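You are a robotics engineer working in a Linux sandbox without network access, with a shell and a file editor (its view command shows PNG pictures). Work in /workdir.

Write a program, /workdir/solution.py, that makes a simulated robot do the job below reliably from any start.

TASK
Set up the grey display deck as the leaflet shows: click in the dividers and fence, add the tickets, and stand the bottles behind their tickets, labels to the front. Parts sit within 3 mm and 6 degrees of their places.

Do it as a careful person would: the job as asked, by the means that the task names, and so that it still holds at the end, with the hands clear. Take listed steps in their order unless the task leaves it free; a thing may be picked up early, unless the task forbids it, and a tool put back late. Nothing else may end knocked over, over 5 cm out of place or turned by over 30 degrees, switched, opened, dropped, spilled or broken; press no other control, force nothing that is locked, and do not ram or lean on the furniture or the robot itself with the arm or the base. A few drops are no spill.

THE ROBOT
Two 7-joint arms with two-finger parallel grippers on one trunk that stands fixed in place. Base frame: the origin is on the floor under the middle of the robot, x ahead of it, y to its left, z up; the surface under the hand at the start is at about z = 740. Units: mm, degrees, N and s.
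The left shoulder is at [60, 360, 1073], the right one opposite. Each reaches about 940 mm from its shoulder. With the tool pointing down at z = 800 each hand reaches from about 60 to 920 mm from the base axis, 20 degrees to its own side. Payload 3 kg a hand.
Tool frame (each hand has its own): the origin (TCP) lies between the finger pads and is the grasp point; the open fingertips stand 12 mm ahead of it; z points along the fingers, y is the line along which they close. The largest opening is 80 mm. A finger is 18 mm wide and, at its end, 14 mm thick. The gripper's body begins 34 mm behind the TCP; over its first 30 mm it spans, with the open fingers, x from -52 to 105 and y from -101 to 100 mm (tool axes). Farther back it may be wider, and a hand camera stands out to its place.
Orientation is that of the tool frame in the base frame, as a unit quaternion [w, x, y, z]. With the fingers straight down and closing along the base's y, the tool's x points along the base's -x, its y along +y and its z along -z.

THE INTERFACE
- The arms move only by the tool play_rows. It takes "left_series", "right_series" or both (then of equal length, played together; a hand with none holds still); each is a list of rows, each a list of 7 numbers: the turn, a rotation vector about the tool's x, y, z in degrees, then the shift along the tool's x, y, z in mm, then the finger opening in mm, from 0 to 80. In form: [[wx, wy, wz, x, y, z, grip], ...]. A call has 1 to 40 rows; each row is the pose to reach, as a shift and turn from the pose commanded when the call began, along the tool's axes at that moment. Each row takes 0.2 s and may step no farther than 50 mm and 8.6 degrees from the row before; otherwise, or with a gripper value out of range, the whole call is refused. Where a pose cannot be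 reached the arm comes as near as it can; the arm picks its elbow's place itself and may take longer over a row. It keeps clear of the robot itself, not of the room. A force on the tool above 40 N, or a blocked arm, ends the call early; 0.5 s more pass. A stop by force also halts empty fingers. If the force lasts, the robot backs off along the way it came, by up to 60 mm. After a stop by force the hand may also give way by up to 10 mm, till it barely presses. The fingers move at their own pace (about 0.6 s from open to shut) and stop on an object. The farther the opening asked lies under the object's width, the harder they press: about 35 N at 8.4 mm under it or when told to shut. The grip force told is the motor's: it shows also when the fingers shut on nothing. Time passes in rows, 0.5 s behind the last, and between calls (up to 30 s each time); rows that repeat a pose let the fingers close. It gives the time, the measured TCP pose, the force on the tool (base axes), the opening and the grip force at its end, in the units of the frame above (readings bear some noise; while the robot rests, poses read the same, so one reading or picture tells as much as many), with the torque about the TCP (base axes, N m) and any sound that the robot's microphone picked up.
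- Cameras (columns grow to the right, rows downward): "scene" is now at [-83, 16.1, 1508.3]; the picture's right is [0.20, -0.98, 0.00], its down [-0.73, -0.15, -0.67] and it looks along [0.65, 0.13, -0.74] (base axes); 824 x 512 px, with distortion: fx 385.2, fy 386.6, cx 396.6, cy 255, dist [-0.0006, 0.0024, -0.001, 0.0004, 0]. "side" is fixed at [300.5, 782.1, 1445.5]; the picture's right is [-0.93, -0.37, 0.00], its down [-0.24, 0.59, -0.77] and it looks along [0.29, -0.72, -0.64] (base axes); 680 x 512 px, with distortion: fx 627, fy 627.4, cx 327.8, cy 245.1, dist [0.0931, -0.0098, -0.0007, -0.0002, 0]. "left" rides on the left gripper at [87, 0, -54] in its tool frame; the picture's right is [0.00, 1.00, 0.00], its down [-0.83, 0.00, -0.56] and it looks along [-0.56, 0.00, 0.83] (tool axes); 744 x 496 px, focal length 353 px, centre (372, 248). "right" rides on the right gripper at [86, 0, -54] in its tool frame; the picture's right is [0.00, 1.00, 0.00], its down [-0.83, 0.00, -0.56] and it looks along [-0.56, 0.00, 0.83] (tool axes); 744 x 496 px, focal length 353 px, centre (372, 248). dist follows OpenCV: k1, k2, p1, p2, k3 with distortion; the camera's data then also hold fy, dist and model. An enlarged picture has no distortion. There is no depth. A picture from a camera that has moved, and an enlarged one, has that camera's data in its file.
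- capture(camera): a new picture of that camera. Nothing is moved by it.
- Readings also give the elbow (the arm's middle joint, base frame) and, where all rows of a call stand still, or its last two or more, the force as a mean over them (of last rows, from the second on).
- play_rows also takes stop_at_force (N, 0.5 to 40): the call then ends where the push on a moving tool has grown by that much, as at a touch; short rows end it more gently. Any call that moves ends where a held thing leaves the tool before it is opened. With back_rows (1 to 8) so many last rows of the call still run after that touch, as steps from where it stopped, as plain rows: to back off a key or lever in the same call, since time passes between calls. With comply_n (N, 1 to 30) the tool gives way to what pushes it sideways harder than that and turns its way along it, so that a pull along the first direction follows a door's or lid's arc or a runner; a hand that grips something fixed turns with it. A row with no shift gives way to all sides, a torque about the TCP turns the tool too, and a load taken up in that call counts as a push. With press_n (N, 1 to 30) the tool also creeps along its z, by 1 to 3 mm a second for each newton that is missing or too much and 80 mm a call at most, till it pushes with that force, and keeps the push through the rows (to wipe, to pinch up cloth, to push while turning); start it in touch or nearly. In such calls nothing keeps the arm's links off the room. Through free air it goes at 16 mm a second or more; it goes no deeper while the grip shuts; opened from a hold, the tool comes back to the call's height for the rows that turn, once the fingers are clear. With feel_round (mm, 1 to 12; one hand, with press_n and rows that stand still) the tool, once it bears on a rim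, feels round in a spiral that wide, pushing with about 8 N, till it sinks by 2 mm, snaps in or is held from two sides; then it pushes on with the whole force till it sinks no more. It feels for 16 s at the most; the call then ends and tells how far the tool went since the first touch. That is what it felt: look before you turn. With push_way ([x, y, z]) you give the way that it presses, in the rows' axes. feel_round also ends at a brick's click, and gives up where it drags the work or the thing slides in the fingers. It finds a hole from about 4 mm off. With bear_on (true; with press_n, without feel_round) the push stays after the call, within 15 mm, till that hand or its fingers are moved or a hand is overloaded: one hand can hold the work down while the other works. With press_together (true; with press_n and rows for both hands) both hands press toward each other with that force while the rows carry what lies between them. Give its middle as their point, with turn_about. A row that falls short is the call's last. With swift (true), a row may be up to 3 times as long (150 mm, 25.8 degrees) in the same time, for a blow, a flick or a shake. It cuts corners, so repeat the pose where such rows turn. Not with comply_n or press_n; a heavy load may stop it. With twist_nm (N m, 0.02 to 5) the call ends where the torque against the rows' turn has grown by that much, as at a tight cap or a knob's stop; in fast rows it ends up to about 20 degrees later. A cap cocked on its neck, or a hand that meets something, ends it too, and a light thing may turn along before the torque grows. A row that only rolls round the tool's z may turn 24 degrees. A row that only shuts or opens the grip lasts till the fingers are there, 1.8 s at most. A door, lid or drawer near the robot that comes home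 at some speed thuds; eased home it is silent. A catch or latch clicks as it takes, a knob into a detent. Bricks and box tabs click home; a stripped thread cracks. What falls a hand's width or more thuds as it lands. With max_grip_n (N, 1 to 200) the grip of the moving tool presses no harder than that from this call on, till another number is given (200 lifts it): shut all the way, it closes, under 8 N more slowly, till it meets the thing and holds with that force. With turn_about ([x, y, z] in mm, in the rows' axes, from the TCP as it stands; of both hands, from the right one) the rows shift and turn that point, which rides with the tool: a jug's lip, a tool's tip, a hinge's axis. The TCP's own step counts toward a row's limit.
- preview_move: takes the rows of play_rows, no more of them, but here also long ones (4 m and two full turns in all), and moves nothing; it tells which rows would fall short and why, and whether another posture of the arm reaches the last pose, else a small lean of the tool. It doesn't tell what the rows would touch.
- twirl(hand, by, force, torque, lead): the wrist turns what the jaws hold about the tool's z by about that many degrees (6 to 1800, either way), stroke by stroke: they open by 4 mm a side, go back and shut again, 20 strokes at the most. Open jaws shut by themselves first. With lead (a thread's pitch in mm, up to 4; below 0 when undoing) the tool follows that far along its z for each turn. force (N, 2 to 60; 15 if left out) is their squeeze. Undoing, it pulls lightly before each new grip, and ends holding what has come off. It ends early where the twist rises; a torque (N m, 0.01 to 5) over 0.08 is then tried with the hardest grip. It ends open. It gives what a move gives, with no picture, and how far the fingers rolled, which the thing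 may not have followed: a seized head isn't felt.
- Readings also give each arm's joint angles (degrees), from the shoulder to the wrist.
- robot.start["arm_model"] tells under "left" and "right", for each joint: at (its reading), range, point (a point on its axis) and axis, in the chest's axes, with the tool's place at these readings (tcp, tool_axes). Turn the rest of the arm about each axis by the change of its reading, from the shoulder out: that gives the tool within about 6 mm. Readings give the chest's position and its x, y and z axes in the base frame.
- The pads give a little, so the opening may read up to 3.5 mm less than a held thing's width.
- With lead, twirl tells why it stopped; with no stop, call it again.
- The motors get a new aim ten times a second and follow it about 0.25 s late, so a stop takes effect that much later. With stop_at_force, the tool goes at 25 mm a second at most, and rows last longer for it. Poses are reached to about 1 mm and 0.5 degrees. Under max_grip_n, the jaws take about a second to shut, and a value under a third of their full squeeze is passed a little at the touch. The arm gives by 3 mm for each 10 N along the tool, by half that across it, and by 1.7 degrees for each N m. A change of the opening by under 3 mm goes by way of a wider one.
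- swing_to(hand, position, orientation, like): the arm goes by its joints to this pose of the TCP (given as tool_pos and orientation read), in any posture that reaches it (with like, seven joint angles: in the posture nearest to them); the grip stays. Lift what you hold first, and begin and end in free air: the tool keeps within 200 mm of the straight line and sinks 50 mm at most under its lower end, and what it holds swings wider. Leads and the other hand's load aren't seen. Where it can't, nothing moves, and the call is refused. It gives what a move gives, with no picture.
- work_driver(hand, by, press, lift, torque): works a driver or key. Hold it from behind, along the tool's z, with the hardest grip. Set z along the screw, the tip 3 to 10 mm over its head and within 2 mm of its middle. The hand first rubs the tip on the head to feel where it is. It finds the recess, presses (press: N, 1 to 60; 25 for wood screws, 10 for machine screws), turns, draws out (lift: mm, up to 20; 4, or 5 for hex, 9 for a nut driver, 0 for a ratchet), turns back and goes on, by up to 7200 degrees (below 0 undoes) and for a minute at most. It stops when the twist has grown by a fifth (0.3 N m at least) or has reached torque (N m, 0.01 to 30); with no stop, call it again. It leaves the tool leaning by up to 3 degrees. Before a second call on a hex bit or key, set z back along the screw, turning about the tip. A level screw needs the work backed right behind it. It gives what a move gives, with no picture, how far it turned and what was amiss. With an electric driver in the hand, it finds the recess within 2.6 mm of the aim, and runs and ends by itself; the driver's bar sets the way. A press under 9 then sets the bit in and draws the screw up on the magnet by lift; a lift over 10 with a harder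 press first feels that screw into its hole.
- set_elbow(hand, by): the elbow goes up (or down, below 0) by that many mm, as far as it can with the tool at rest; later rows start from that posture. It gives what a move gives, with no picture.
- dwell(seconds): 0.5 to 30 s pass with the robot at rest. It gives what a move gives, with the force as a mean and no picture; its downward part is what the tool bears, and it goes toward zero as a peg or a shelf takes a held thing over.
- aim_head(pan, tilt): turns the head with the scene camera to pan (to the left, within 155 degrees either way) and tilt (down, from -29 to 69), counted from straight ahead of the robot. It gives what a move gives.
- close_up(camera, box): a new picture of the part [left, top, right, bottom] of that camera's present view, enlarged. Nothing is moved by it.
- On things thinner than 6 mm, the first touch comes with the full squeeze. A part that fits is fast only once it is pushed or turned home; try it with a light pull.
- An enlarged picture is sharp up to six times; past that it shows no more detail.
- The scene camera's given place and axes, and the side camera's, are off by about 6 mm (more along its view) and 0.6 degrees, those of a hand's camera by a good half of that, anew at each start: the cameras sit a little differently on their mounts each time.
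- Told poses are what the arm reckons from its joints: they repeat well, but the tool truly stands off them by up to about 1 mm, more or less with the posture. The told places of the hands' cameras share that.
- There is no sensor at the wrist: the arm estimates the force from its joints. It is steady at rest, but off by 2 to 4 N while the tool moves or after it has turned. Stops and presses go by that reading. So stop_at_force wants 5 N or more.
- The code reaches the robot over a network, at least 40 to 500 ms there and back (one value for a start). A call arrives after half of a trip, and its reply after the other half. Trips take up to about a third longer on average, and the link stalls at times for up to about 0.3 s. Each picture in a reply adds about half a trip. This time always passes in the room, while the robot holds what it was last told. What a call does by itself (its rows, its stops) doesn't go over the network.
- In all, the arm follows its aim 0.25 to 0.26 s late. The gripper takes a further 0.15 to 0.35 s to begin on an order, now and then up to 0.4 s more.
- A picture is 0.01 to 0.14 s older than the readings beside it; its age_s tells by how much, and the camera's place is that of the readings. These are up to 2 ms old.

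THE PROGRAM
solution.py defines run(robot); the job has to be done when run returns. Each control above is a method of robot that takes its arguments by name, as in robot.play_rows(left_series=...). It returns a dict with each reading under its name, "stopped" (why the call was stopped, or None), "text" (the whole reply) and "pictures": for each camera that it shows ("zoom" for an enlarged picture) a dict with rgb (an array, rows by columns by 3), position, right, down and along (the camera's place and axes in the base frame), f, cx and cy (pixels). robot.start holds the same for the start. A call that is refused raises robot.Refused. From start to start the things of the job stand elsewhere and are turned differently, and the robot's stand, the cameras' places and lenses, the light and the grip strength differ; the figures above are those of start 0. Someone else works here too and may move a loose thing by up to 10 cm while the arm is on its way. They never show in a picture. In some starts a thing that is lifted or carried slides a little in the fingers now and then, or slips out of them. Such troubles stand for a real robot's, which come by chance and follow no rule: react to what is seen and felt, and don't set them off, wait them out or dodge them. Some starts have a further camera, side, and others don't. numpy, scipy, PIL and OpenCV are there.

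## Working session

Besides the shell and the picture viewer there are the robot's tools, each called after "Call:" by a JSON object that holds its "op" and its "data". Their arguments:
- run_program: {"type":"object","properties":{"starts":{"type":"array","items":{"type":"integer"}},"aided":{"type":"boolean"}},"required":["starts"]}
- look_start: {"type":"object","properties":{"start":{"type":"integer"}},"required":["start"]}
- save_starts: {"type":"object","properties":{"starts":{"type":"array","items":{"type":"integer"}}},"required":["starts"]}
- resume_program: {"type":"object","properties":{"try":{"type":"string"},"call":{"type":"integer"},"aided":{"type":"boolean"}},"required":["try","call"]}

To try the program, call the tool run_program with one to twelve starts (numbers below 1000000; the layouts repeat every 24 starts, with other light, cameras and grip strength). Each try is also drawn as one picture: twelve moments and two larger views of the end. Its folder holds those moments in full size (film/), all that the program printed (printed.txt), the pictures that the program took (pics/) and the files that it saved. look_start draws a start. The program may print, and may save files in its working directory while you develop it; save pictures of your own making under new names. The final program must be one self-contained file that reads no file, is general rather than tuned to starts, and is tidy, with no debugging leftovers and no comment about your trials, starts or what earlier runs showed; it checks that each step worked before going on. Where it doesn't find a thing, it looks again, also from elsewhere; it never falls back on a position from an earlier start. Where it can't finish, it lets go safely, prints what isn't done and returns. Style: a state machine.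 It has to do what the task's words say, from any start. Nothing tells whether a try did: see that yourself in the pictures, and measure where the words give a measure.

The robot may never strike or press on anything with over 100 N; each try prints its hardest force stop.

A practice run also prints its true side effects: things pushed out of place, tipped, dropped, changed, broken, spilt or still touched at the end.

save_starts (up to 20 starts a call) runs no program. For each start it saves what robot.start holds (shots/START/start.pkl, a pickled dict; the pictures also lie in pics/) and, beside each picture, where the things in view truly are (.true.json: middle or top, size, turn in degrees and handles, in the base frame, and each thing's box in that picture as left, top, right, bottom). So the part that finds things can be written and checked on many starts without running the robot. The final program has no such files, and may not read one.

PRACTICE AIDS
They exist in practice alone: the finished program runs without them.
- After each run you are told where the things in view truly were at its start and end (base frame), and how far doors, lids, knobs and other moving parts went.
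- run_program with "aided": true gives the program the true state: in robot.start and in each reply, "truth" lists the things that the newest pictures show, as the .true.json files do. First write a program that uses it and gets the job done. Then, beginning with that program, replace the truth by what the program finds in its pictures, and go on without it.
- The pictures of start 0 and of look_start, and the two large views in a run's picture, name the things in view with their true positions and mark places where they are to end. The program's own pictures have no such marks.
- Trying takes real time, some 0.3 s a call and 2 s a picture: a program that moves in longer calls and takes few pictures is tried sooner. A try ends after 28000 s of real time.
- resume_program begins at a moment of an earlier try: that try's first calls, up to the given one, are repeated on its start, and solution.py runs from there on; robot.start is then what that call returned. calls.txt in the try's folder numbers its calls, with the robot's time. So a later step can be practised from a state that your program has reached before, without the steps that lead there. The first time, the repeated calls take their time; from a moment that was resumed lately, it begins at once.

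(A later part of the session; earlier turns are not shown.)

```bash
cd /workdir && ls && wc -l src/* && cat build.sh && cat tmp/dev.py
```

```text
bak
build.sh
pics
runs
shots
solution.py
src
start0
tmp
   96 src/a_geometry.py
  214 src/b_shapes.py
  198 src/c_vision.py
   49 src/cc_colours.py
   74 src/d_kinematics.py
   87 src/dd_world.py
  244 src/e_arm.py
   93 src/f_find.py
  138 src/g_search.py
   86 src/h_facing.py
  150 src/i_plan.py
  469 src/j_job.py
 1898 total
#!/bin/bash
# build.sh         : src/*.py + dev harness (trace.txt, log.txt, states/) -> solution.py, tmp/sol.py
# build.sh FILE    : ... + FILE after the harness
# build.sh final   : src/*.py with note(...) lines stripped -> solution.py
cd /workdir
if [ "$1" = final ]; then cat $(LC_ALL=C ls src/*.py) | grep -v '^ *note(' > solution.py
else cat $(LC_ALL=C ls src/*.py) tmp/dev.py $1 > solution.py; (cat $(LC_ALL=C ls src/*.py) tmp/dev.py; echo 'def note(*a): print(*a) if VERBOSE else None'; echo 'VERBOSE = []') > tmp/sol.py; fi


# ---- development harness (not part of the final program) ----
import os, pickle, time, traceback
KINDS = {k.name: k for k in [DIVIDER_KIND, FENCE_KIND, *TICKET_KINDS.values(), *BOTTLE_KINDS.values()]}


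class Logged:
    def __init__(self, robot, count=0):
        self.robot, self.start, self.Refused, self.count = robot, robot.start, robot.Refused, count
        self.file, self.t, self.pics = open("trace.txt", "w"), robot.start["time_s"], 0
        self.cpu = time.process_time()

    def __getattr__(self, name):
        def call(**kw):
            cpu = time.process_time() - self.cpu
            self.count += 1
            try:
                r = getattr(self.robot, name)(**kw)
            except self.Refused as e:
                self.file.write(f"{self.count} {name} REFUSED {e}\n")
                self.cpu = time.process_time()
                raise
            side = "left" if "left_series" in kw else "right" if "right_series" in kw else kw.get("hand")
            self.t = r.get("time_s", self.t)
            if r.get("truth") and r.get("pictures"):
                self.truth = [t for t in getattr(self, "truth", []) if self.t - t["t"] < 1.5] + [dict(t, t=self.t) for t in r["truth"]]
                self.truths = getattr(self, "truths", {})
                self.truths[self.count] = r["truth"]
                pickle.dump(self.truths, open("truths.pkl", "wb"))
            line = f"{self.count} {self.t:.0f}s cpu{cpu:.1f} {name}"
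            if side and f"{side}_tool_pos" in r:
                w, *xyz = r[f"{side}_orientation"]
                R = Rotation.from_quat([*xyz, w]).as_matrix()
                rows = kw.get(side + "_series", [])
                line += f" {side[0]} n{len(rows)} p{np.round(r[side + '_tool_pos'], 1)} z{np.round(R[:, 2] * 100).astype(int)} q{np.round(r[side + '_joint angles']).astype(int)} f{np.round(r[side + '_force']).astype(int)} gap {r[side + '_finger_gap']}"
                line += " " + " ".join(f"{k}={v}" for k, v in kw.items() if k in ("stop_at_force", "press_n", "feel_round"))
                extra = [l for l in r["text"].split("\n") if not l.startswith(("left", "right", "time_s", "chest", "head pan")) and l.strip()]
                line += " | " + " ".join(extra)[:400]
            else:
                line += f" {kw.get('camera', '')}"
            self.file.write(line + "\n")
            self.file.flush()
            self.cpu = time.process_time()
            return r
        return call


def dump(job):
    w = job.world
    things = w.loose + w.placed
    state = dict(table=w.table, deck=w.deck.six(), leaflet=w.leaflet.six(), n_loose=len(w.loose),
                 things=[(t.kind.name, t.pose.p, t.pose.R, t.sure) for t in things], map=dict(w.map.__dict__),
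                 mounts=[c.mount.error.six() for c in [job.head] + [a.camera for a in job.arms]],
                 head=(job.head.lens.told.p, job.head.lens.told.R),
                 opening=[a.opening for a in job.arms], missing=[k.name for k in job.missing],
                 lanes=[s.kind.name.split()[0] for s in job.steps[3:6]], step=job.steps.index(job.step) if job.step else None,
                 steps=[(s.done, s.failures, things.index(s.thing) if s.thing in things else None) for s in job.steps],
                 readings={k: v for k, v in job.link.readings.items() if k != "pictures"})
    os.makedirs("states", exist_ok=True)
    pickle.dump(state, open(f"states/{job.link.robot.count}.pkl", "wb"))


def restore(job, state):
    w = job.world
    w.table, w.deck, w.leaflet = state["table"], Pose.of(state["deck"]), Pose.of(state["leaflet"])
    things = [Thing(KINDS[n], Pose(p, R), s) for n, p, R, s in state["things"]]
    w.loose, w.placed = things[:state["n_loose"]], things[state["n_loose"]:]
    w.map = TableMap.__new__(TableMap)
    w.map.__dict__.update(state["map"])
    for c, e in zip([job.head] + [a.camera for a in job.arms], state["mounts"]):
        c.mount.error = Pose.of(e)
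    for a, o in zip(job.arms, state["opening"]):
        a.opening = o
    job.missing = [KINDS[n] for n in state["missing"]]
    job.steps = leaflet_steps(state["lanes"])
    for s, (done, failures, i) in zip(job.steps, state["steps"]):
        s.done, s.failures, s.thing = done, failures, None if i is None else things[i]
    job.step = None if state["step"] is None else job.steps[state["step"]]


def note(*a):
    robot = NOW[0]
    text = " ".join(str(x) for x in a)
    robot.file.write(f"    # {text}\n")
    LOG.write(f"{robot.count} {robot.t:.0f}s {text}\n")
    LOG.flush()


def TRUE(thing, pose):
    """truth minus estimate: centre (base axes), yaw; true tilt and estimated lean"""
    words = thing.kind.name.split()
    same = [t for t in getattr(NOW[0], "truth", []) if all(w in t["name"] for w in words) and "centre" in t]
    if not same:
        return ""
    c = middle(thing.shape, pose)
    t = min(same[::-1], key=lambda t: np.linalg.norm(t["centre"] - c))
    yaw = wrap(t["yaw"] - pose.yaw - (90 if thing.shape in (BOTTLE, DIVIDER) else 0), 180 if thing.shape is FENCE else 360)
    return f"TRUE d{np.array(t['centre']) - c} yaw {yaw:.0f} tilt {t['tilt']}/{pose.lean:.1f}"


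NOW, LOG = [None], None


def run(robot):
    global LOG
    np.set_printoptions(suppress=True, precision=1, linewidth=150)
    LOG = open("log.txt", "w")
    resumed = robot.start["time_s"] > 1
    path = open("/workdir/tmp/resume.txt").read().strip() if resumed else None
    NOW[0] = Logged(robot, int(os.path.basename(path)[:-4]) if resumed else 0)
    job = Job(NOW[0])
    choose = job.choose
    job.PATIENCE = int(open('/workdir/tmp/patience.txt').read())

    def choose_and_dump():
        dump(job)
        return choose()
    choose_and_dump.__name__ = "choose"
    job.choose = choose_and_dump
    t0 = time.time()
    try:
        if resumed:
            restore(job, pickle.load(open(path, "rb")))
            job.run(job.choose)
        else:
            job.run(job.find_deck)
    finally:
        note("END real %.0f s cpu %.0f s" % (time.time() - t0, time.process_time()))
```

```bash
cd /workdir && cat src/j_job.py
```

```text
# ----------------------------------------------------------------------------
# The job
# ----------------------------------------------------------------------------

@dataclass(eq=False)
class Step:
    title: str
    stage: int       # steps of one stage may be done in any order
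    kind: Kind
    place: Pose      # in the deck's frame
    thing: Thing = None
    done: bool = False
    failures: int = 0


def leaflet_steps(lanes):
    seat, sides = -PlateShape.FOOT_HEIGHT, DECK.LANE * np.array([1, 0, -1])
    steps = [Step(f"the {name} divider", 0, DIVIDER_KIND, Pose.level(DECK.DIVIDER_X, side * DECK.LANE / 2, seat, 180))
             for name, side in (("left", 1), ("right", -1))]
    steps += [Step("the fence", 1, FENCE_KIND, Pose.level(DECK.FENCE_X, 0, seat, 90))]
    steps += [Step(f"the {product} ticket", 2, TICKET_KINDS[product], Pose.level(DECK.TICKET_X, y, seat, -90))
              for product, y in zip(lanes, sides)]
    for stage, row, x in ((3, "back", DECK.BACK_ROW_X), (4, "front", DECK.FRONT_ROW_X)):
        steps += [Step(f"the {row} {product} bottle", stage, BOTTLE_KINDS[product], Pose.level(x, y, 0, 180))
                  for product, y in zip(lanes, sides)]
    return steps


class Job:
    """A state machine: each state is a method that does one thing, checks it and returns the next state."""
    TABLE_GUESS = 740.0
    PATIENCE = 7     # troubles in a row

    def __init__(self, robot):
        self.link, self.world = Link(robot), World(self.TABLE_GUESS)
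        self.arms = [Arm(self.link, self.world, side) for side in ("left", "right")]
        self.head = Camera(self.link, "scene", robot.start["pictures"]["scene"])
        self.steps, self.step, self.move, self.views = [], None, None, []
        self.missing, self.last_seen, self.aim, self.troubles = [], None, None, 0

    def run(self, state):
        while state:
            try:
                state = state()
            except (Trouble, self.link.robot.Refused) as trouble:
                note(f"{state.__name__}: {trouble}")
                state = self.after_trouble(state)

    def after_trouble(self, state):
        self.troubles += 1
        if state == self.give_up:
            return self.report
        if self.troubles > self.PATIENCE:
            return self.give_up
        return self.recover if self.steps else self.turn_head

    def use(self, arm):
        for other in self.arms:
            if other is not arm:
                other.park()
        return arm

    def nearer_arm(self, point):
        return self.use(min(self.arms, key=lambda arm: np.linalg.norm(arm.chain.points[0] - point)))

    # Getting to know the table

    def find_deck(self):
        self.use(None)
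        world, views = self.world, [self.head.look()]
        deck = find_deck(views[0], world.table)
        if deck is None:
            raise Trouble("the deck is not in sight")
        views += [self.head.look(deck.place(lattice((-240, 320), ys, (-18, 40)))) for ys in ((-110, 480), (-420, 130))]
        deck = slide(views, DECK, deck, 16, 2, range(-6, 7))[0]
        world.deck = refine(views, DECK, deck, (5, 5, 0, 0, 0, 2))[0]
        world.leaflet = find_leaflet(views, world.deck)
        if world.leaflet is None:
            raise Trouble("the leaflet is not in sight")
        self.views = views[1:]
        return self.survey

    def turn_head(self):
        pan, tilt = ((5, 48), (-20, 48), (25, 48), (0, 36))[(self.troubles - 1) % 4]
        self.link("aim_head", pan=pan, tilt=tilt)
        return self.find_deck

    def survey(self):
        """Each hand looks over its side of the table; the deck in these views tells how its camera sits."""
        world, seen = self.world, {}
        for arm in sorted(self.arms, key=lambda arm: -np.linalg.norm(arm.chain.points[0] - world.deck.p)):
            self.use(arm)
            views = [arm.look_from(world.deck.place((x, y * arm.sign, 0)), distance, [-arm.sign * yaw])
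                     for x, y, distance, yaw in ((0, 260, 420, -30), (30, 0, 400, -40), (70, 0, 330, 30),
                                                 (70, 0, 380, 100), (70, 0, 330, 170), (60, 240, 400, 80))]
            seen[arm] = [view for view in views if view]
        rough = calibrate(seen[arm], world.deck)
        if rough is None:
            raise Trouble("the hand camera does not show the deck well")
        floor = self.feel_floor(arm, rough)
        decks = [calibrate(views, world.deck, floor) for views in seen.values()]
        if None in decks:
            raise Trouble("the hand camera does not show the deck well")
        world.deck, world.table = between(*decks, 0.5), floor - DECK.HEIGHT
        note("deck", world.deck.six(), decks[0].p - decks[1].p)
        self.use(None)
        view = self.head.look(corners(DECK, world.deck))
        deck, share = deck_in(view, world.deck)
        note("anchor", share)
        if share < 0.5:
            raise Trouble("the head camera does not show the deck well")
        view.mount.error = view.told.inverse() @ world.deck @ deck.inverse() @ view.pose
        self.views += [view for views in seen.values() for view in views]
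        return self.read_leaflet

    def feel_floor(self, arm, deck):
        spot = pointing_down(deck.place((68, 0, HandShape.TIP)), deck.yaw)
        arm.opening = 0.0
        arm.travel(spot.shifted(Z * 70))
        arm.move(spot.shifted(Z * 14))
        for _ in range(4):
            arm.press(6, 6)
            if arm.reading("force")[2] > 4:
                floor = arm.pose.p[2] - HandShape.TIP - 0.4
                note("floor", floor, arm.reading("force"))
                arm.move(spot.shifted(Z * 70))
                return floor
        raise Trouble("the fingers did not find the deck's floor")

    def read_leaflet(self):
        world = self.world
        world.leaflet = find_leaflet(self.views, world.deck) or world.leaflet
        plan = plan_points(world.leaflet).reshape(-1, 3)
        lanes = read_lanes(self.head.look(np.vstack([plan - 60, plan + 60])), world.leaflet)
        if lanes is None:
            raise Trouble("the leaflet's plan cannot be read")
        self.steps = leaflet_steps(lanes)
        self.missing = [step.kind for step in self.steps]
        patch = self.search(self.views, world.deck.place((60, 20, 0)), (340, 520))
        world.map = TableMap(patch, world.loose)
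        self.views, self.troubles = [], 0
        return self.choose

    def search(self, views, centre, reach):
        """Add those of the missing parts that the views show round the centre."""
        known = self.world.bodies()
        patch = Patch(views, self.world.table, centre[:2] - reach, centre[:2] + reach, known)
        for thing in find_parts(patch, self.missing, known):
            self.missing.remove(thing.kind)
            self.world.loose.append(thing)
        return patch

    def lose(self, thing):
        self.world.loose.remove(thing)
        self.missing.append(thing.kind)

    def look_round(self, centre, yaws):
        """Pictures of the table round a point, from the nearer hand at these headings and from the head."""
        arm = self.nearer_arm(centre)
        out = heading(-arm.chain.inward(centre))
        views = [arm.look_from(centre, 350, [out + yaw, out + yaw + 20, out + yaw - 20]) for yaw in yaws]
        self.use(None)
        views.append(self.head.look(centre + lattice((-200, 200), (-200, 200), (0, 100))))
        return [view for view in views if view]

    def look_again(self):
        """Look for the missing parts round the place where one was last seen, then all over the table."""
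        world = self.world
        centres = [world.deck.place((x, y, -DECK.HEIGHT)) for x, y in ((-120, 0), (60, 260), (60, -260))]
        if self.last_seen is not None:
            centres.insert(0, np.array([*self.last_seen[:2], world.table]))
        for centre in centres:
            views = self.look_round(centre, np.array([-90, 0, 90]) + 25 * (self.troubles % 3 - 1))
            for thing in list(world.loose):
                if np.abs(thing.pose.p - centre).max() < 170:
                    others = world.bodies(without=thing)
                    pose, share = settle(views, thing.shape, thing.pose, others)
                    note("  still", thing.kind.name, "%.2f" % share, (thing.pose.inverse() @ pose).six())
                    if share < 0.4:
                        self.lose(thing)
                    else:
                        thing.pose = pose
            self.search(views, centre, (260, 260))
            if not self.missing:
                self.last_seen = None
                return self.choose
        raise Trouble(f"the {self.missing[0].name} is nowhere to be seen")

    # Moving one part

    def goal(self, step):
        return self.world.deck @ step.place

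    def choose(self):
        """The next move: on with the present step, or the easiest step of the first unfinished stage."""
        left = [step for step in self.steps if not step.done]
        if not left:
            return self.finish
        if self.missing:
            return self.look_again
        steps = [self.step] if self.step in left else [step for step in left if step.stage == left[0].stage]
        options = []
        for step in steps:
            for thing in [step.thing] if step.thing in self.world.loose else self.world.loose:
                if thing.kind is step.kind:
                    planner, goal = Planner(self.world, self.arms, thing), self.goal(step)
                    in_the_way = DECK.distance(self.world.deck.local(thing.pose.place(thing.shape.skin))).min() < 40
                    options += [(move.cost - 4 * in_the_way, step, move)
                                for move in map(planner.next_move, [goal] + [goal @ HALF_TURN] * (step.kind is FENCE_KIND)) if move]
        if not options:
            raise Trouble("there is no way to take the next part")
        _, self.step, self.move = min(options, key=lambda option: option[0])
        self.step.thing = self.move.thing
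        m = self.move
        note("==", self.step.title, m.arm.side, "cost %.1f" % m.cost, "grasp", m.grasp.pose.p, "tilt %.0f" % (180 - (m.target @ m.grasp.pose).lean), "to", m.target.p, "%.0f" % m.target.yaw)
        return self.approach

    def sight(self, arm, thing, span):
        """Bring a loose thing's pose up to date from where the hand is."""
        view, others = arm.look(), self.world.bodies(without=thing)
        pose, _ = settle([view], thing.shape, thing.pose, others, span)
        share = borne_out([view], thing.shape, pose, others)
        note(" sight %.2f" % share, (thing.pose.inverse() @ pose).six(), TRUE(thing, pose))
        if share < 0.45:
            raise Trouble(f"the {thing.kind.name} is not where it was")
        thing.pose = pose
        return view

    def approach(self):
        """Look at the part from over it, and bring the open fingers round it."""
        arm, thing, grasp = self.use(self.move.arm), self.move.thing, self.move.grasp
        arm.opening = grasp.width + grasp.slack
        extent = np.ptp(thing.pose.place(thing.shape.skin)[:, :2], axis=0).max()
        arm.travel(thing.pose @ grasp.pose @ Pose(-Z * (60 + extent / 3)))
        self.sight(arm, thing, 10)
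        clear = 22 + grasp.width / 3
        arm.move(thing.pose @ grasp.pose @ Pose(-Z * clear))
        self.sight(arm, thing, 3)
        if arm.creep(thing.pose @ grasp.pose, 9):
            raise Trouble(f"the fingers met something on their way round the {thing.kind.name}")
        return self.take

    def close_on(self, pose):
        arm, thing, grasp = self.move.arm, self.move.thing, self.move.grasp
        arm.grip(0)
        note(" gap", arm.gap, (pose @ grasp.pose).local(arm.pose.p))
        if not -3 < arm.gap - grasp.width < 1.5:
            raise Trouble(f"the fingers did not close on the {thing.kind.name}")
        hold, meant = arm.pose.inverse() @ pose, grasp.pose.inverse()
        arm.held, arm.hold = thing, meant.shifted((hold.p - meant.p) * (1, 0, 1))

    def take(self):
        arm = self.move.arm
        self.close_on(self.move.thing.pose)
        arm.check(arm.move(arm.pose.shifted(Z * 30), step_mm=20))
        self.check_hold()
        return self.carry

    def check_hold(self):
        arm = self.move.arm
        if abs(arm.gap - self.move.grasp.width) > 3:
            raise Trouble(f"the {arm.held.kind.name} slipped out of the fingers")

    def look_at_deck(self, arm, thing, pose):
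        """Pictures of a part at the deck from the hand and the head, in the arm's own reckoning, which is a
        little off: the deck in the hand's picture tells by how much, and so where the arm has to aim."""
        world, near = self.world, arm.look()
        others = world.bodies(without=thing)[1:] + [(thing.shape, pose)]
        deck, share = refine([near], DECK, world.deck, (2, 2, 0.7, 0.15, 0.15, 0.3), others, (3, 2, 1.2, 0.8))
        note("  deck %.2f" % share, (world.deck.inverse() @ deck).six())
        if share < 0.4:
            raise Trouble("the hand camera does not show the deck well")
        shift = deck @ world.deck.inverse()
        far = self.head.look(corners(thing.shape, pose, 20), blockers=[(hand(arm.gap), arm.pose)])
        far.mount = Mount(far.told.inverse() @ shift @ far.pose)
        self.aim = shift @ self.move.target
        return [near, far]

    def measure_hold(self):
        """See how the part sits in the fingers; it counts as having slid only if that fits clearly better."""
        self.check_hold()
        arm = self.move.arm
        shape, tool, others = arm.held.shape, arm.pose, self.world.bodies(without=arm.held)
        meant = tool @ arm.hold
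        views = self.look_at_deck(arm, arm.held, meant)
        pose = refine(views, shape, meant, (2, 1, 1, 0, 0, 0.3 * (shape is not BOTTLE)), others)[0]
        share = borne_out(views, shape, pose, others)
        note("  kept %.2f" % share, (meant.inverse() @ pose).six(), TRUE(arm.held, self.move.target @ self.aim.inverse() @ pose))
        slid = slide(views, shape, meant, 12, 1.5, range(-12, 13, 3), others, tool.R.T[[0, 2, 1]])[0]
        slid = refine(views, shape, slid, np.abs(np.array([[3, 0.7, 2], [0.7, 3, 0.5]]) @ arm.hold.R).ravel(), others)[0]
        slid_share = borne_out(views, shape, slid, others)
        note("  slid %.2f" % slid_share, (meant.inverse() @ slid).six(), TRUE(arm.held, self.move.target @ self.aim.inverse() @ slid))
        if slid_share > share + 0.06:
            pose, share = slid, slid_share
        if share < 0.45:
            raise Trouble(f"the {arm.held.kind.name} does not sit well in the fingers")
        if shape is BOTTLE:
            turned = label_exactly(views, pose, others)
            note("  label", turned)
            if turned is None:
                raise Trouble("the label is not to be seen")
            pose = pose @ Pose(R=turn(Z * turned))
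        arm.hold = tool.inverse() @ pose

    def bring(self, height):
        """Put the held part so high over its aim, as exactly as the arm's readings allow."""
        arm, pose = self.move.arm, self.aim.shifted(Z * height)
        for _ in range(3):
            arm.check(arm.move(pose @ arm.hold.inverse(), step_mm=25))
            if steps_between(arm.pose @ arm.hold, pose, 0.6, 0.35) < 1:
                break

    def carry(self):
        arm, target = self.move.arm, self.move.target
        self.aim = target
        if not self.world.on_deck(target):
            arm.travel(target.shifted(Z * 26) @ arm.hold.inverse())
            return self.set_down
        if arm.held.shape is DIVIDER:     # the head has to see it from the side
            shown = arm.easiest([(abs(abs(yaw) - 55) / 30, target @ Pose.level(x, 0, 72, yaw) @ arm.hold.inverse())
                                 for yaw in (35, 55, 75, -35, -55, -75) for x in (30, 60)], room=8)
            if shown is not None:
                arm.travel(shown)
                self.measure_hold()
        rise = {BOTTLE: (-8, 0, 64), DIVIDER: (-8, 0, 40)}.get(arm.held.shape, (0, 0, 26))
        arm.travel(target.shifted(self.world.deck.R @ rise) @ arm.hold.inverse())
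        if arm.held.shape is not DIVIDER:
            self.measure_hold()
        return self.align

    def align(self):
        sunk = self.world.deck.p[2] - self.move.target.p[2]
        self.bring(sunk + 5)
        self.measure_hold()
        self.bring(sunk + 3)
        note("  aim", (self.aim.inverse() @ self.move.arm.pose @ self.move.arm.hold).six())
        return self.set_down if self.move.thing.shape is BOTTLE else self.insert

    def height_left(self):
        arm = self.move.arm
        return (arm.pose @ arm.hold).p[2] - self.aim.p[2]

    def insert(self):
        """Lower a plate's foot into its slot, feeling for the slot if it bears on the rim, and push."""
        arm, self.link.clicked = self.move.arm, False
        met = arm.creep(arm.pose.shifted(-Z * self.height_left()), 9, 2.5)
        note("  lowered", met, "%.1f" % self.height_left(), arm.reading("force"), self.link.clicked)
        if self.height_left() > 5.5 and not self.link.clicked:
            reply = arm.press(18, 4, feel_round=3)
            note("  felt", "%.1f" % self.height_left(), reply["text"].split("first touch")[-1][:24])
        arm.press(22, 9)
        note("  pressed", "%.1f" % self.height_left(), arm.reading("force"), self.link.clicked)
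        if self.height_left() > 5.5 and not self.link.clicked:
            raise Trouble(f"the {arm.held.kind.name} did not go into its slot")
        return self.release

    def set_down(self):
        arm = self.move.arm
        if self.height_left() > 14:
            self.bring(12)
        met = arm.creep(arm.pose.shifted(-Z * (self.height_left() + 1)), 8, 2.0)
        note("  set", met, "%.1f" % self.height_left(), arm.reading("force"))
        self.check_hold()
        return self.release

    def release(self):
        arm, thing, grasp = self.move.arm, self.move.thing, self.move.grasp
        thing.pose, arm.held = self.move.target, None
        arm.grip(grasp.width + grasp.slack)
        arm.check(arm.move(arm.pose @ Pose(-Z * 45), step_mm=30))
        if not self.world.on_deck(thing.pose):
            self.move = None
            return self.choose
        return self.inspect if thing.shape is BOTTLE or self.link.clicked else self.push_home

    def push_home(self):
        """Press on the plate's top edge with the shut fingers; where they stop tells whether it is down."""
        arm, shape = self.move.arm, self.move.thing.shape
        tips = Pose(self.aim.place(Z * shape.height), arm.pose.R)
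        tips = tips.shifted(tips.p - tips.place(Z * HandShape.TIP + 0 * X) + Z * 9 * abs(tips.R[2, 0]))
        arm.opening = 0.0
        arm.check(arm.move(tips.shifted(Z * 30), tips.shifted(Z * 9), step_mm=20))
        for force in (15, 30):
            arm.press(force, 9)
            proud = arm.pose.p[2] - tips.p[2]
            note("  pushed", "%.1f" % proud, arm.reading("force"), self.link.clicked)
            if proud < 1.5 and (self.link.clicked or shape is TICKET):
                break
        arm.move(tips.shifted(Z * 45), step_mm=20)
        if abs(proud) > 2.2:
            raise Trouble(f"the {self.move.thing.kind.name} is not down in its slot")
        return self.inspect

    def inspect(self):
        """See that the part is in its place."""
        arm, thing, world = self.move.arm, self.move.thing, self.world
        others, over = world.bodies(without=thing), arm.pose
        if thing.shape is BOTTLE:
            arm.check(arm.move(over.shifted(world.deck.R @ (-110, 0, 0))))
        views = self.look_at_deck(arm, thing, self.aim)
        pose = self.aim
        if thing.shape is BOTTLE:
            pose = slide(views, BOTTLE, pose, 6, 1, others=others)[0]
            note("  alone", (self.aim.inverse() @ refine(views[:1], BOTTLE, pose, (3, 3, 0, 0, 0, 0), others)[0]).p)
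            pose = refine(views, BOTTLE, pose, (3, 3, 0, 0, 0, 0), others)[0]
            pose = pose @ Pose(R=turn(Z * (label_exactly(views, pose, others) or 0)))
        share = borne_out(views, thing.shape, pose, others)
        note("  inspect %.2f" % share, (self.aim.inverse() @ pose).six(), TRUE(thing, self.move.target @ self.aim.inverse() @ pose))
        if share < 0.45:
            raise Trouble(f"the {thing.kind.name} is not in its place")
        if steps_between(self.aim, pose, 1.2, 2.5) > 1 + 0.3 * self.move.nudges:
            self.move.nudges += 1
            return self.nudge(pose, over)
        world.loose.remove(thing)
        world.placed.append(thing)
        self.step.done, self.move, self.troubles = True, None, 0
        return self.choose

    def nudge(self, pose, over):
        """Take a bottle that stands a little off, and set it right."""
        arm, tool = self.move.arm, pose @ self.move.grasp.pose
        arm.check(arm.move(over, tool @ Pose(-Z * 24), step_mm=30))
        if self.move.nudges > 4 or arm.creep(tool, 9):
            raise Trouble(f"the {self.move.thing.kind.name} cannot be set right")
        self.close_on(pose)
        self.bring(2)
        return self.set_down

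    # Troubles, and the end

    def recover(self):
        """A part that is still held is tried again; else the hand gets clear, and the part is looked for."""
        move = self.move
        if move is None:
            return self.look_again
        arm = move.arm
        if arm.held and abs(arm.gap - move.grasp.width) < 3:
            arm.move(arm.pose.shifted(Z * 20), step_mm=20)
            return self.carry
        self.last_seen = middle(move.thing.shape, arm.pose @ arm.hold if arm.held else move.thing.pose)
        self.move, arm.held = None, None
        self.lose(move.thing)
        arm.grip(max(arm.gap, move.grasp.width + move.grasp.slack))
        arm.move(arm.pose @ Pose(-Z * 40), step_mm=20)
        return self.look_again

    def give_up(self):
        for arm in self.arms:
            if arm.held:
                arm.creep(arm.pose.shifted(-Z * min(self.world.obstacles().height(arm.held.shape, arm.pose @ arm.hold), 170)), 8)
                arm.held = None
                arm.grip(min(arm.gap + 12, 80))
                arm.move(arm.pose @ Pose(-Z * 45), step_mm=30)
        self.use(None)
        return self.report

    def finish(self):
        self.use(None)
        return self.report

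    def report(self):
        left = [step.title for step in self.steps if not step.done] if self.steps else ["everything"]
        print("Not done: " + ", ".join(left) if left else "The display is set up.")


def run(robot):
    job = Job(robot)
    job.run(job.find_deck)
```

```bash
cd /workdir && mkdir -p bak/03 && cp src/* bak/03/ && sed -i 's|        self.cpu = time.process_time()\n\n    def __getattr__|X|' tmp/dev.py && python3 - <<'E'
p='/workdir/tmp/dev.py'
s=open(p).read()
s=s.replace('''self.pics = open("trace.txt", "w"), robot.start["time_s"], 0
''','''self.pics = open("trace.txt", "w"), robot.start["time_s"], 0
        self.truth, self.truths = [], {}
''')
open(p,'w').write(s)
E
./build.sh; grep -n "self.truth" tmp/dev.py; cat tmp/sum.sh; cat src/a_geometry.py src/b_shapes.py
```

```text
12:        self.truth, self.truths = [], {}
28:                self.truth = [t for t in getattr(self, "truth", []) if self.t - t["t"] < 1.5] + [dict(t, t=self.t) for t in r["truth"]]
29:                self.truths = getattr(self, "truths", {})
30:                self.truths[self.count] = r["truth"]
31:                pickle.dump(self.truths, open("truths.pkl", "wb"))
#!/bin/bash
# sum.sh RUNPREFIX : troubles per run
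for r in $(ls -d /workdir/runs/$1_* | sort -V); do echo "=== $(basename $r): moves $(grep -c '==' $r/log.txt) $(tail -1 $r/log.txt | cut -d' ' -f2-)"; awk '/==/{last=$0; sub(/ cost.*/,"",last); sub(/.*== /,"",last)} /^[0-9]+ [0-9]+s [a-z_]+: /{print "   " substr($0,1,130) "  <" last ">"}' $r/log.txt; grep -h "leant\|Traceback" $r/trace.txt $r/printed.txt | cut -c1-200; done
import itertools
from dataclasses import dataclass, field
from functools import cache, cached_property

import cv2
import numpy as np
from scipy.spatial import cKDTree
from scipy.spatial.transform import Rotation

# ----------------------------------------------------------------------------
# Geometry (mm and degrees throughout)
# ----------------------------------------------------------------------------

X, Y, Z = np.eye(3)


def turn(vector):
    """Rotation matrix of a rotation vector in degrees."""
    return cv2.Rodrigues(np.radians(np.asarray(vector, float)))[0]


def turn_vector(matrix):
    return Rotation.from_matrix(matrix).as_rotvec(degrees=True)


def unit(v):
    v = np.asarray(v, float)
    return v / np.maximum(np.linalg.norm(v, axis=-1, keepdims=True), 1e-9)


def wrap(angle, period=360.0):
    return (angle + period / 2) % period - period / 2


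def heading(v):
    return float(np.degrees(np.arctan2(v[1], v[0])))


def angle_between(a, b):
    return float(np.degrees(np.arccos(np.clip(unit(a) @ unit(b), -1, 1))))


class Pose:
    """A frame: its origin p and its axes, the columns of R."""

    def __init__(self, p=(0, 0, 0), R=np.eye(3)):
        self.p, self.R = np.array(p, float), np.array(R, float)

    @staticmethod
    def level(x, y, z, yaw=0.0):
        return Pose((x, y, z), turn(Z * yaw))

    @staticmethod
    def of(six):
        return Pose(six[:3], turn(six[3:]))

    def __matmul__(self, other):
        return Pose(self.place(other.p), self.R @ other.R)

    def inverse(self):
        return Pose(-self.p @ self.R, self.R.T)

    def place(self, points):
        return np.asarray(points) @ self.R.T + self.p

    def local(self, points):
        return (np.asarray(points) - self.p) @ self.R

    def shifted(self, by):
        return Pose(self.p + by, self.R)

    def six(self):
        return np.r_[self.p, turn_vector(self.R)]

    @property
    def yaw(self):
        return heading(self.R[:, 0])

    @property
    def lean(self):
        return angle_between(self.R[:, 2], Z)


HALF_TURN = Pose.level(0, 0, 0, 180)


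def solve(residuals, start, rounds=4):
    """Gauss-Newton steps on a function that returns weighted residuals."""
    x = np.array(start, float)
    for _ in range(rounds):
        r = residuals(x)
        jacobian = np.column_stack([(residuals(x + 1e-3 * e) - r) / 1e-3 for e in np.eye(len(x))])
        x -= np.linalg.lstsq(jacobian, r, rcond=None)[0]
    return x


# ----------------------------------------------------------------------------
# Shapes of the kit
# ----------------------------------------------------------------------------

def box_distance(points, boxes):
    """Signed distance to a union of boxes, each given as (low corner, high corner)."""
    best = np.inf
    for low, high in boxes:
        d = np.maximum(np.subtract(low, points), np.subtract(points, high))
        best = np.minimum(best, np.linalg.norm(np.maximum(d, 0), axis=-1) + np.minimum(d.max(-1), 0))
    return best


def trace(corners, spacing, closed=False):
    """Points along a polyline, each followed by its direction."""
    corners = np.array(corners, float)
    ends = np.roll(corners, -1, 0) if closed else corners[1:]
    rows = []
    for a, b in zip(corners, ends):
        n = max(1, round(np.linalg.norm(b - a) / spacing))
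        rows += [np.r_[a + (b - a) * (i + 0.5) / n, unit(b - a)] for i in range(n)]
    return np.array(rows)


def rectangle(x0, x1, y0, y1, z, spacing):
    return trace([(x0, y0, z), (x1, y0, z), (x1, y1, z), (x0, y1, z)], spacing, closed=True)


class BoxShape:
    """A body made of boxes, with sample points on its sharp edges."""
    boxes, lines = [], None

    def distance(self, points):
        return box_distance(points, self.boxes)

    def edges(self, eye):
        return self.lines[:, :3], self.lines[:, 3:]

    @cached_property
    def skin(self):
        """Points on its surface, for keeping clear of it."""
        return self.lines[:, :3]

    @cached_property
    def hulls(self):
        """The corners of convex pieces that make it up."""
        return [lattice(*zip(*box)) for box in self.boxes]

    @cached_property
    def bounds(self):
        corners = np.array(self.boxes, float)
        return corners[:, 0].min(0), corners[:, 1].max(0)


def lattice(*axes):
    return np.array(list(itertools.product(*axes)), float)


class DeckShape(BoxShape):
    """Origin: middle of the front edge of the floor; x runs to the back, y to the left."""
    HEIGHT, HALF_WIDTH, DEPTH, WALL = 18.0, 112.0, 187.0, 5.6
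    SIDE_START, SIDE_HEIGHT, BACK_HEIGHT = 50.4, 32.0, 52.0
    TICKET_X, FENCE_X, DIVIDER_X, LANE, PLAY = 13.0, 42.0, 116.5, 70.75, 0.5
    FRONT_ROW_X, BACK_ROW_X = 84.0, 141.0

    def __init__(self):
        w, back, wall = self.HALF_WIDTH, self.DEPTH - self.WALL, self.WALL
        self.boxes = [((0, -w, -self.HEIGHT), (self.DEPTH, w, 0)),
                      ((back, -w, 0), (self.DEPTH, w, self.BACK_HEIGHT)),
                      ((self.SIDE_START, -w, 0), (back, wall - w, self.SIDE_HEIGHT)),
                      ((self.SIDE_START, w - wall, 0), (back, w, self.SIDE_HEIGHT))]
        slots = [(self.TICKET_X, k * self.LANE, 6, 25) for k in (-1, 0, 1)]
        slots += [(self.FENCE_X, 0, 6, 100)] + [(self.DIVIDER_X, k * self.LANE / 2, 60, 6) for k in (-1, 1)]
        lines = [rectangle(x - a - self.PLAY, x + a + self.PLAY, y - b - self.PLAY, y + b + self.PLAY, 0, 5)
                 for x, y, a, b in slots]
        lines.append(trace([(self.SIDE_START, -w, 0), (0, -w, 0), (0, w, 0), (self.SIDE_START, w, 0)], 5))
        lines += [rectangle(low[0], high[0], low[1], high[1], high[2], 8) for low, high in self.boxes[1:]]
        self.lines = np.vstack(lines)


class LeafletShape(BoxShape):
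    """Origin under the middle of its lower edge; the sheet leans back, toward x."""
    WIDTH, HEIGHT, SHEET = 420.0, 299.0, Pose((0, 0, 4.5), turn(Y * 29.7))

    def __init__(self):
        w, h = self.WIDTH / 2, self.HEIGHT
        self.lines = trace(self.SHEET.place([(0, -w, 0), (0, w, 0), (0, w, h), (0, -w, h)]), 10, closed=True)
        self.boxes = [((0, -w, 0), (h * 0.6, w, h * 0.88))]
        self.hulls = [np.vstack([self.lines[:, :3], lattice([0, 170], (-w, w), [0])])]

    def distance(self, points):
        w = self.WIDTH / 2
        return box_distance(self.SHEET.local(points), [((0, -w, 0), (3, w, self.HEIGHT))])

    @cached_property
    def skin(self):
        w = self.WIDTH / 2
        stand = lattice(np.arange(60, 181, 20), (-w, w), np.arange(0, 81, 20))
        return np.vstack([self.SHEET.place(lattice([0], np.linspace(-w, w, 22), np.linspace(0, self.HEIGHT, 16))),
                          stand])


class PlateShape(BoxShape):
    """A thin plate on a wider foot. Origin under its middle; x runs along it, z up."""
    FOOT_WIDTH, FOOT_HEIGHT, THICKNESS = 12.0, 8.0, 4.0

    def __init__(self, length, height, back_radius, front_radius):
        self.length, self.height = length, height
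        a, b, t, foot = length / 2, self.FOOT_WIDTH / 2, self.THICKNESS / 2, self.FOOT_HEIGHT
        self.boxes = [((-a, -b, 0), (a, b, foot)),
                      ((-a, -t, 0), (a - front_radius, t, height)),
                      ((-a, -t, 0), (a - 0.3 * front_radius, t, height - 0.3 * front_radius)),
                      ((-a, -t, 0), (a, t, height - front_radius))]
        arc = np.radians(np.linspace(0, 90, 6))
        outline = [(-a, foot)]
        outline += [(-a + back_radius * (1 - np.cos(s)), height - back_radius * (1 - np.sin(s))) for s in arc]
        outline += [(a - front_radius * (1 - np.sin(s)), height - front_radius * (1 - np.cos(s))) for s in arc]
        outline += [(a, foot)]
        spacing = 2 + length / 80
        lines = [trace([(x, y, z) for x, z in outline], spacing) for y in (-t, t)]
        lines += [rectangle(-a, a, -b, b, foot, spacing)]
        lines += [trace([(x, y, 1), (x, y, foot)], spacing) for x in (-a, a) for y in (-b, b)]
        self.lines = np.vstack(lines)
        along = np.arange(2 - a, a, 2)
        self.ridges = np.vstack([lattice(along, (-t, t), [height]), lattice(along, (-b, b), [4])])
        self.rests = [Pose()]


class BottleShape:
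    """Origin in the middle of its base, z up its axis, x toward the middle of its label."""
    RADIUS, CAP_RADIUS, CAP_START, height = 24.0, 13.7, 126.5, 142.0
    LABEL_SPAN, MARK_HEIGHT = 216.0, 67.7
    BODY = np.array([(0, 20.0), (5, 24.0), (93, 24.1), (100, 22.4), (107, 20.4), (111, 17.7),
                     (115, 14.0), (119, 10.6), (126.5, 10.6)])
    bounds = np.array([-24.0, -24, 0]), np.array([24.0, 24, 142])
    rests = [Pose(), Pose((-71, 0, 23), turn(Y * 90) @ turn(Z * 180))]     # standing, and lying

    @cached_property
    def skin(self):
        z, a = lattice([0, *range(5, 127, 11), 134, 142], np.radians(np.arange(0, 360, 24))).T
        return np.column_stack([self.radius(z) * np.cos(a), self.radius(z) * np.sin(a), z])

    @cached_property
    def hulls(self):
        return [self.skin]

    def radius(self, z):
        return np.where(z > self.CAP_START, self.CAP_RADIUS, np.interp(z, *self.BODY.T))

    def distance(self, points):
        z = points[..., 2]
        radial = np.hypot(points[..., 0], points[..., 1]) - self.radius(z)
        axial = np.maximum(-z, z - self.height)
        return np.hypot(np.maximum(radial, 0), np.maximum(axial, 0)) + np.minimum(np.maximum(radial, axial), 0)

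    def edges(self, eye):
        """Its contour as seen from the eye, and the rims of its cap and base."""
        z = np.r_[np.arange(7, 119, 3.0), np.arange(128.5, 141, 2.0)]
        r, slope = self.radius(z), self.radius(z + 0.5) - self.radius(z - 0.5)
        cosine = (r + slope * (eye[2] - z)) / max(np.hypot(eye[0], eye[1]), 1.0)
        z, r, slope, cosine = (a[np.abs(cosine) < 0.97] for a in (z, r, slope, cosine))
        points, ways = [], []
        for side in (-1, 1):
            a = np.arctan2(eye[1], eye[0]) + side * np.arccos(cosine)
            points.append(np.column_stack([r * np.cos(a), r * np.sin(a), z]))
            ways.append(unit(np.column_stack([slope * np.cos(a), slope * np.sin(a), np.ones_like(a)])))
        a = np.radians(np.arange(0, 360, 10))
        ring = np.column_stack([np.cos(a), np.sin(a), 0 * a])
        for radius, level, slopes in ((self.CAP_RADIUS - 0.5, self.height + 0.3, None), (self.CAP_RADIUS, self.CAP_START, None),
                                      (20.0, 0, (0.8, 1e3)), (self.RADIUS, 5, (0, 0.8))):
            rim, keep = ring * radius + Z * level, np.ones(len(a), bool)
            if slopes:
                facing = [((eye - rim) * (ring - s * Z)).sum(1) > 0 for s in slopes]
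                keep = facing[0] != facing[1]
            points.append(rim[keep])
            ways.append(np.cross(Z, ring)[keep])
        return np.vstack(points), np.vstack(ways)


class HandShape(BoxShape):
    """The fingers, and unless left out the gripper's body, camera and wrist, in the tool frame."""
    TIP = 12.0
    BODY = [((-23, -101, -170), (23, 101, -34)), ((-52, -20, -84), (-23, 20, -41)),
            ((68, -20, -80), (105, 20, -41)), ((23, -12, -100), (68, 12, -56)), ((-46, -46, -250), (46, 46, -100))]

    def __init__(self, opening, body=True):
        self.boxes = list(self.BODY) if body else []
        for x, thickness, z0, z1 in ((9, 14, -6, self.TIP), (10, 20, -17, -6), (11, 26, -34, -17)):
            inner, outer = opening / 2, opening / 2 + thickness
            self.boxes += [((-x, inner, z0), (x, outer, z1)), ((-x, -outer, z0), (x, -inner, z1))]

    @cached_property
    def skin(self):
        return np.vstack(self.hulls)


def hand(opening, body=True):
    return hand_shape(round(opening), body)


hand_shape = cache(HandShape)
DECK, LEAFLET, BOTTLE = DeckShape(), LeafletShape(), BottleShape()
DIVIDER, FENCE, TICKET = PlateShape(120, 58, 4, 14), PlateShape(200, 32, 5, 5), PlateShape(50, 38, 1, 1)


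def middle(shape, pose):
    return pose.place(np.mean(shape.bounds, axis=0))


def corners(shape, pose, margin=0.0):
    low, high = shape.bounds
    return pose.place(lattice(*zip(low - margin, high + margin)))
```

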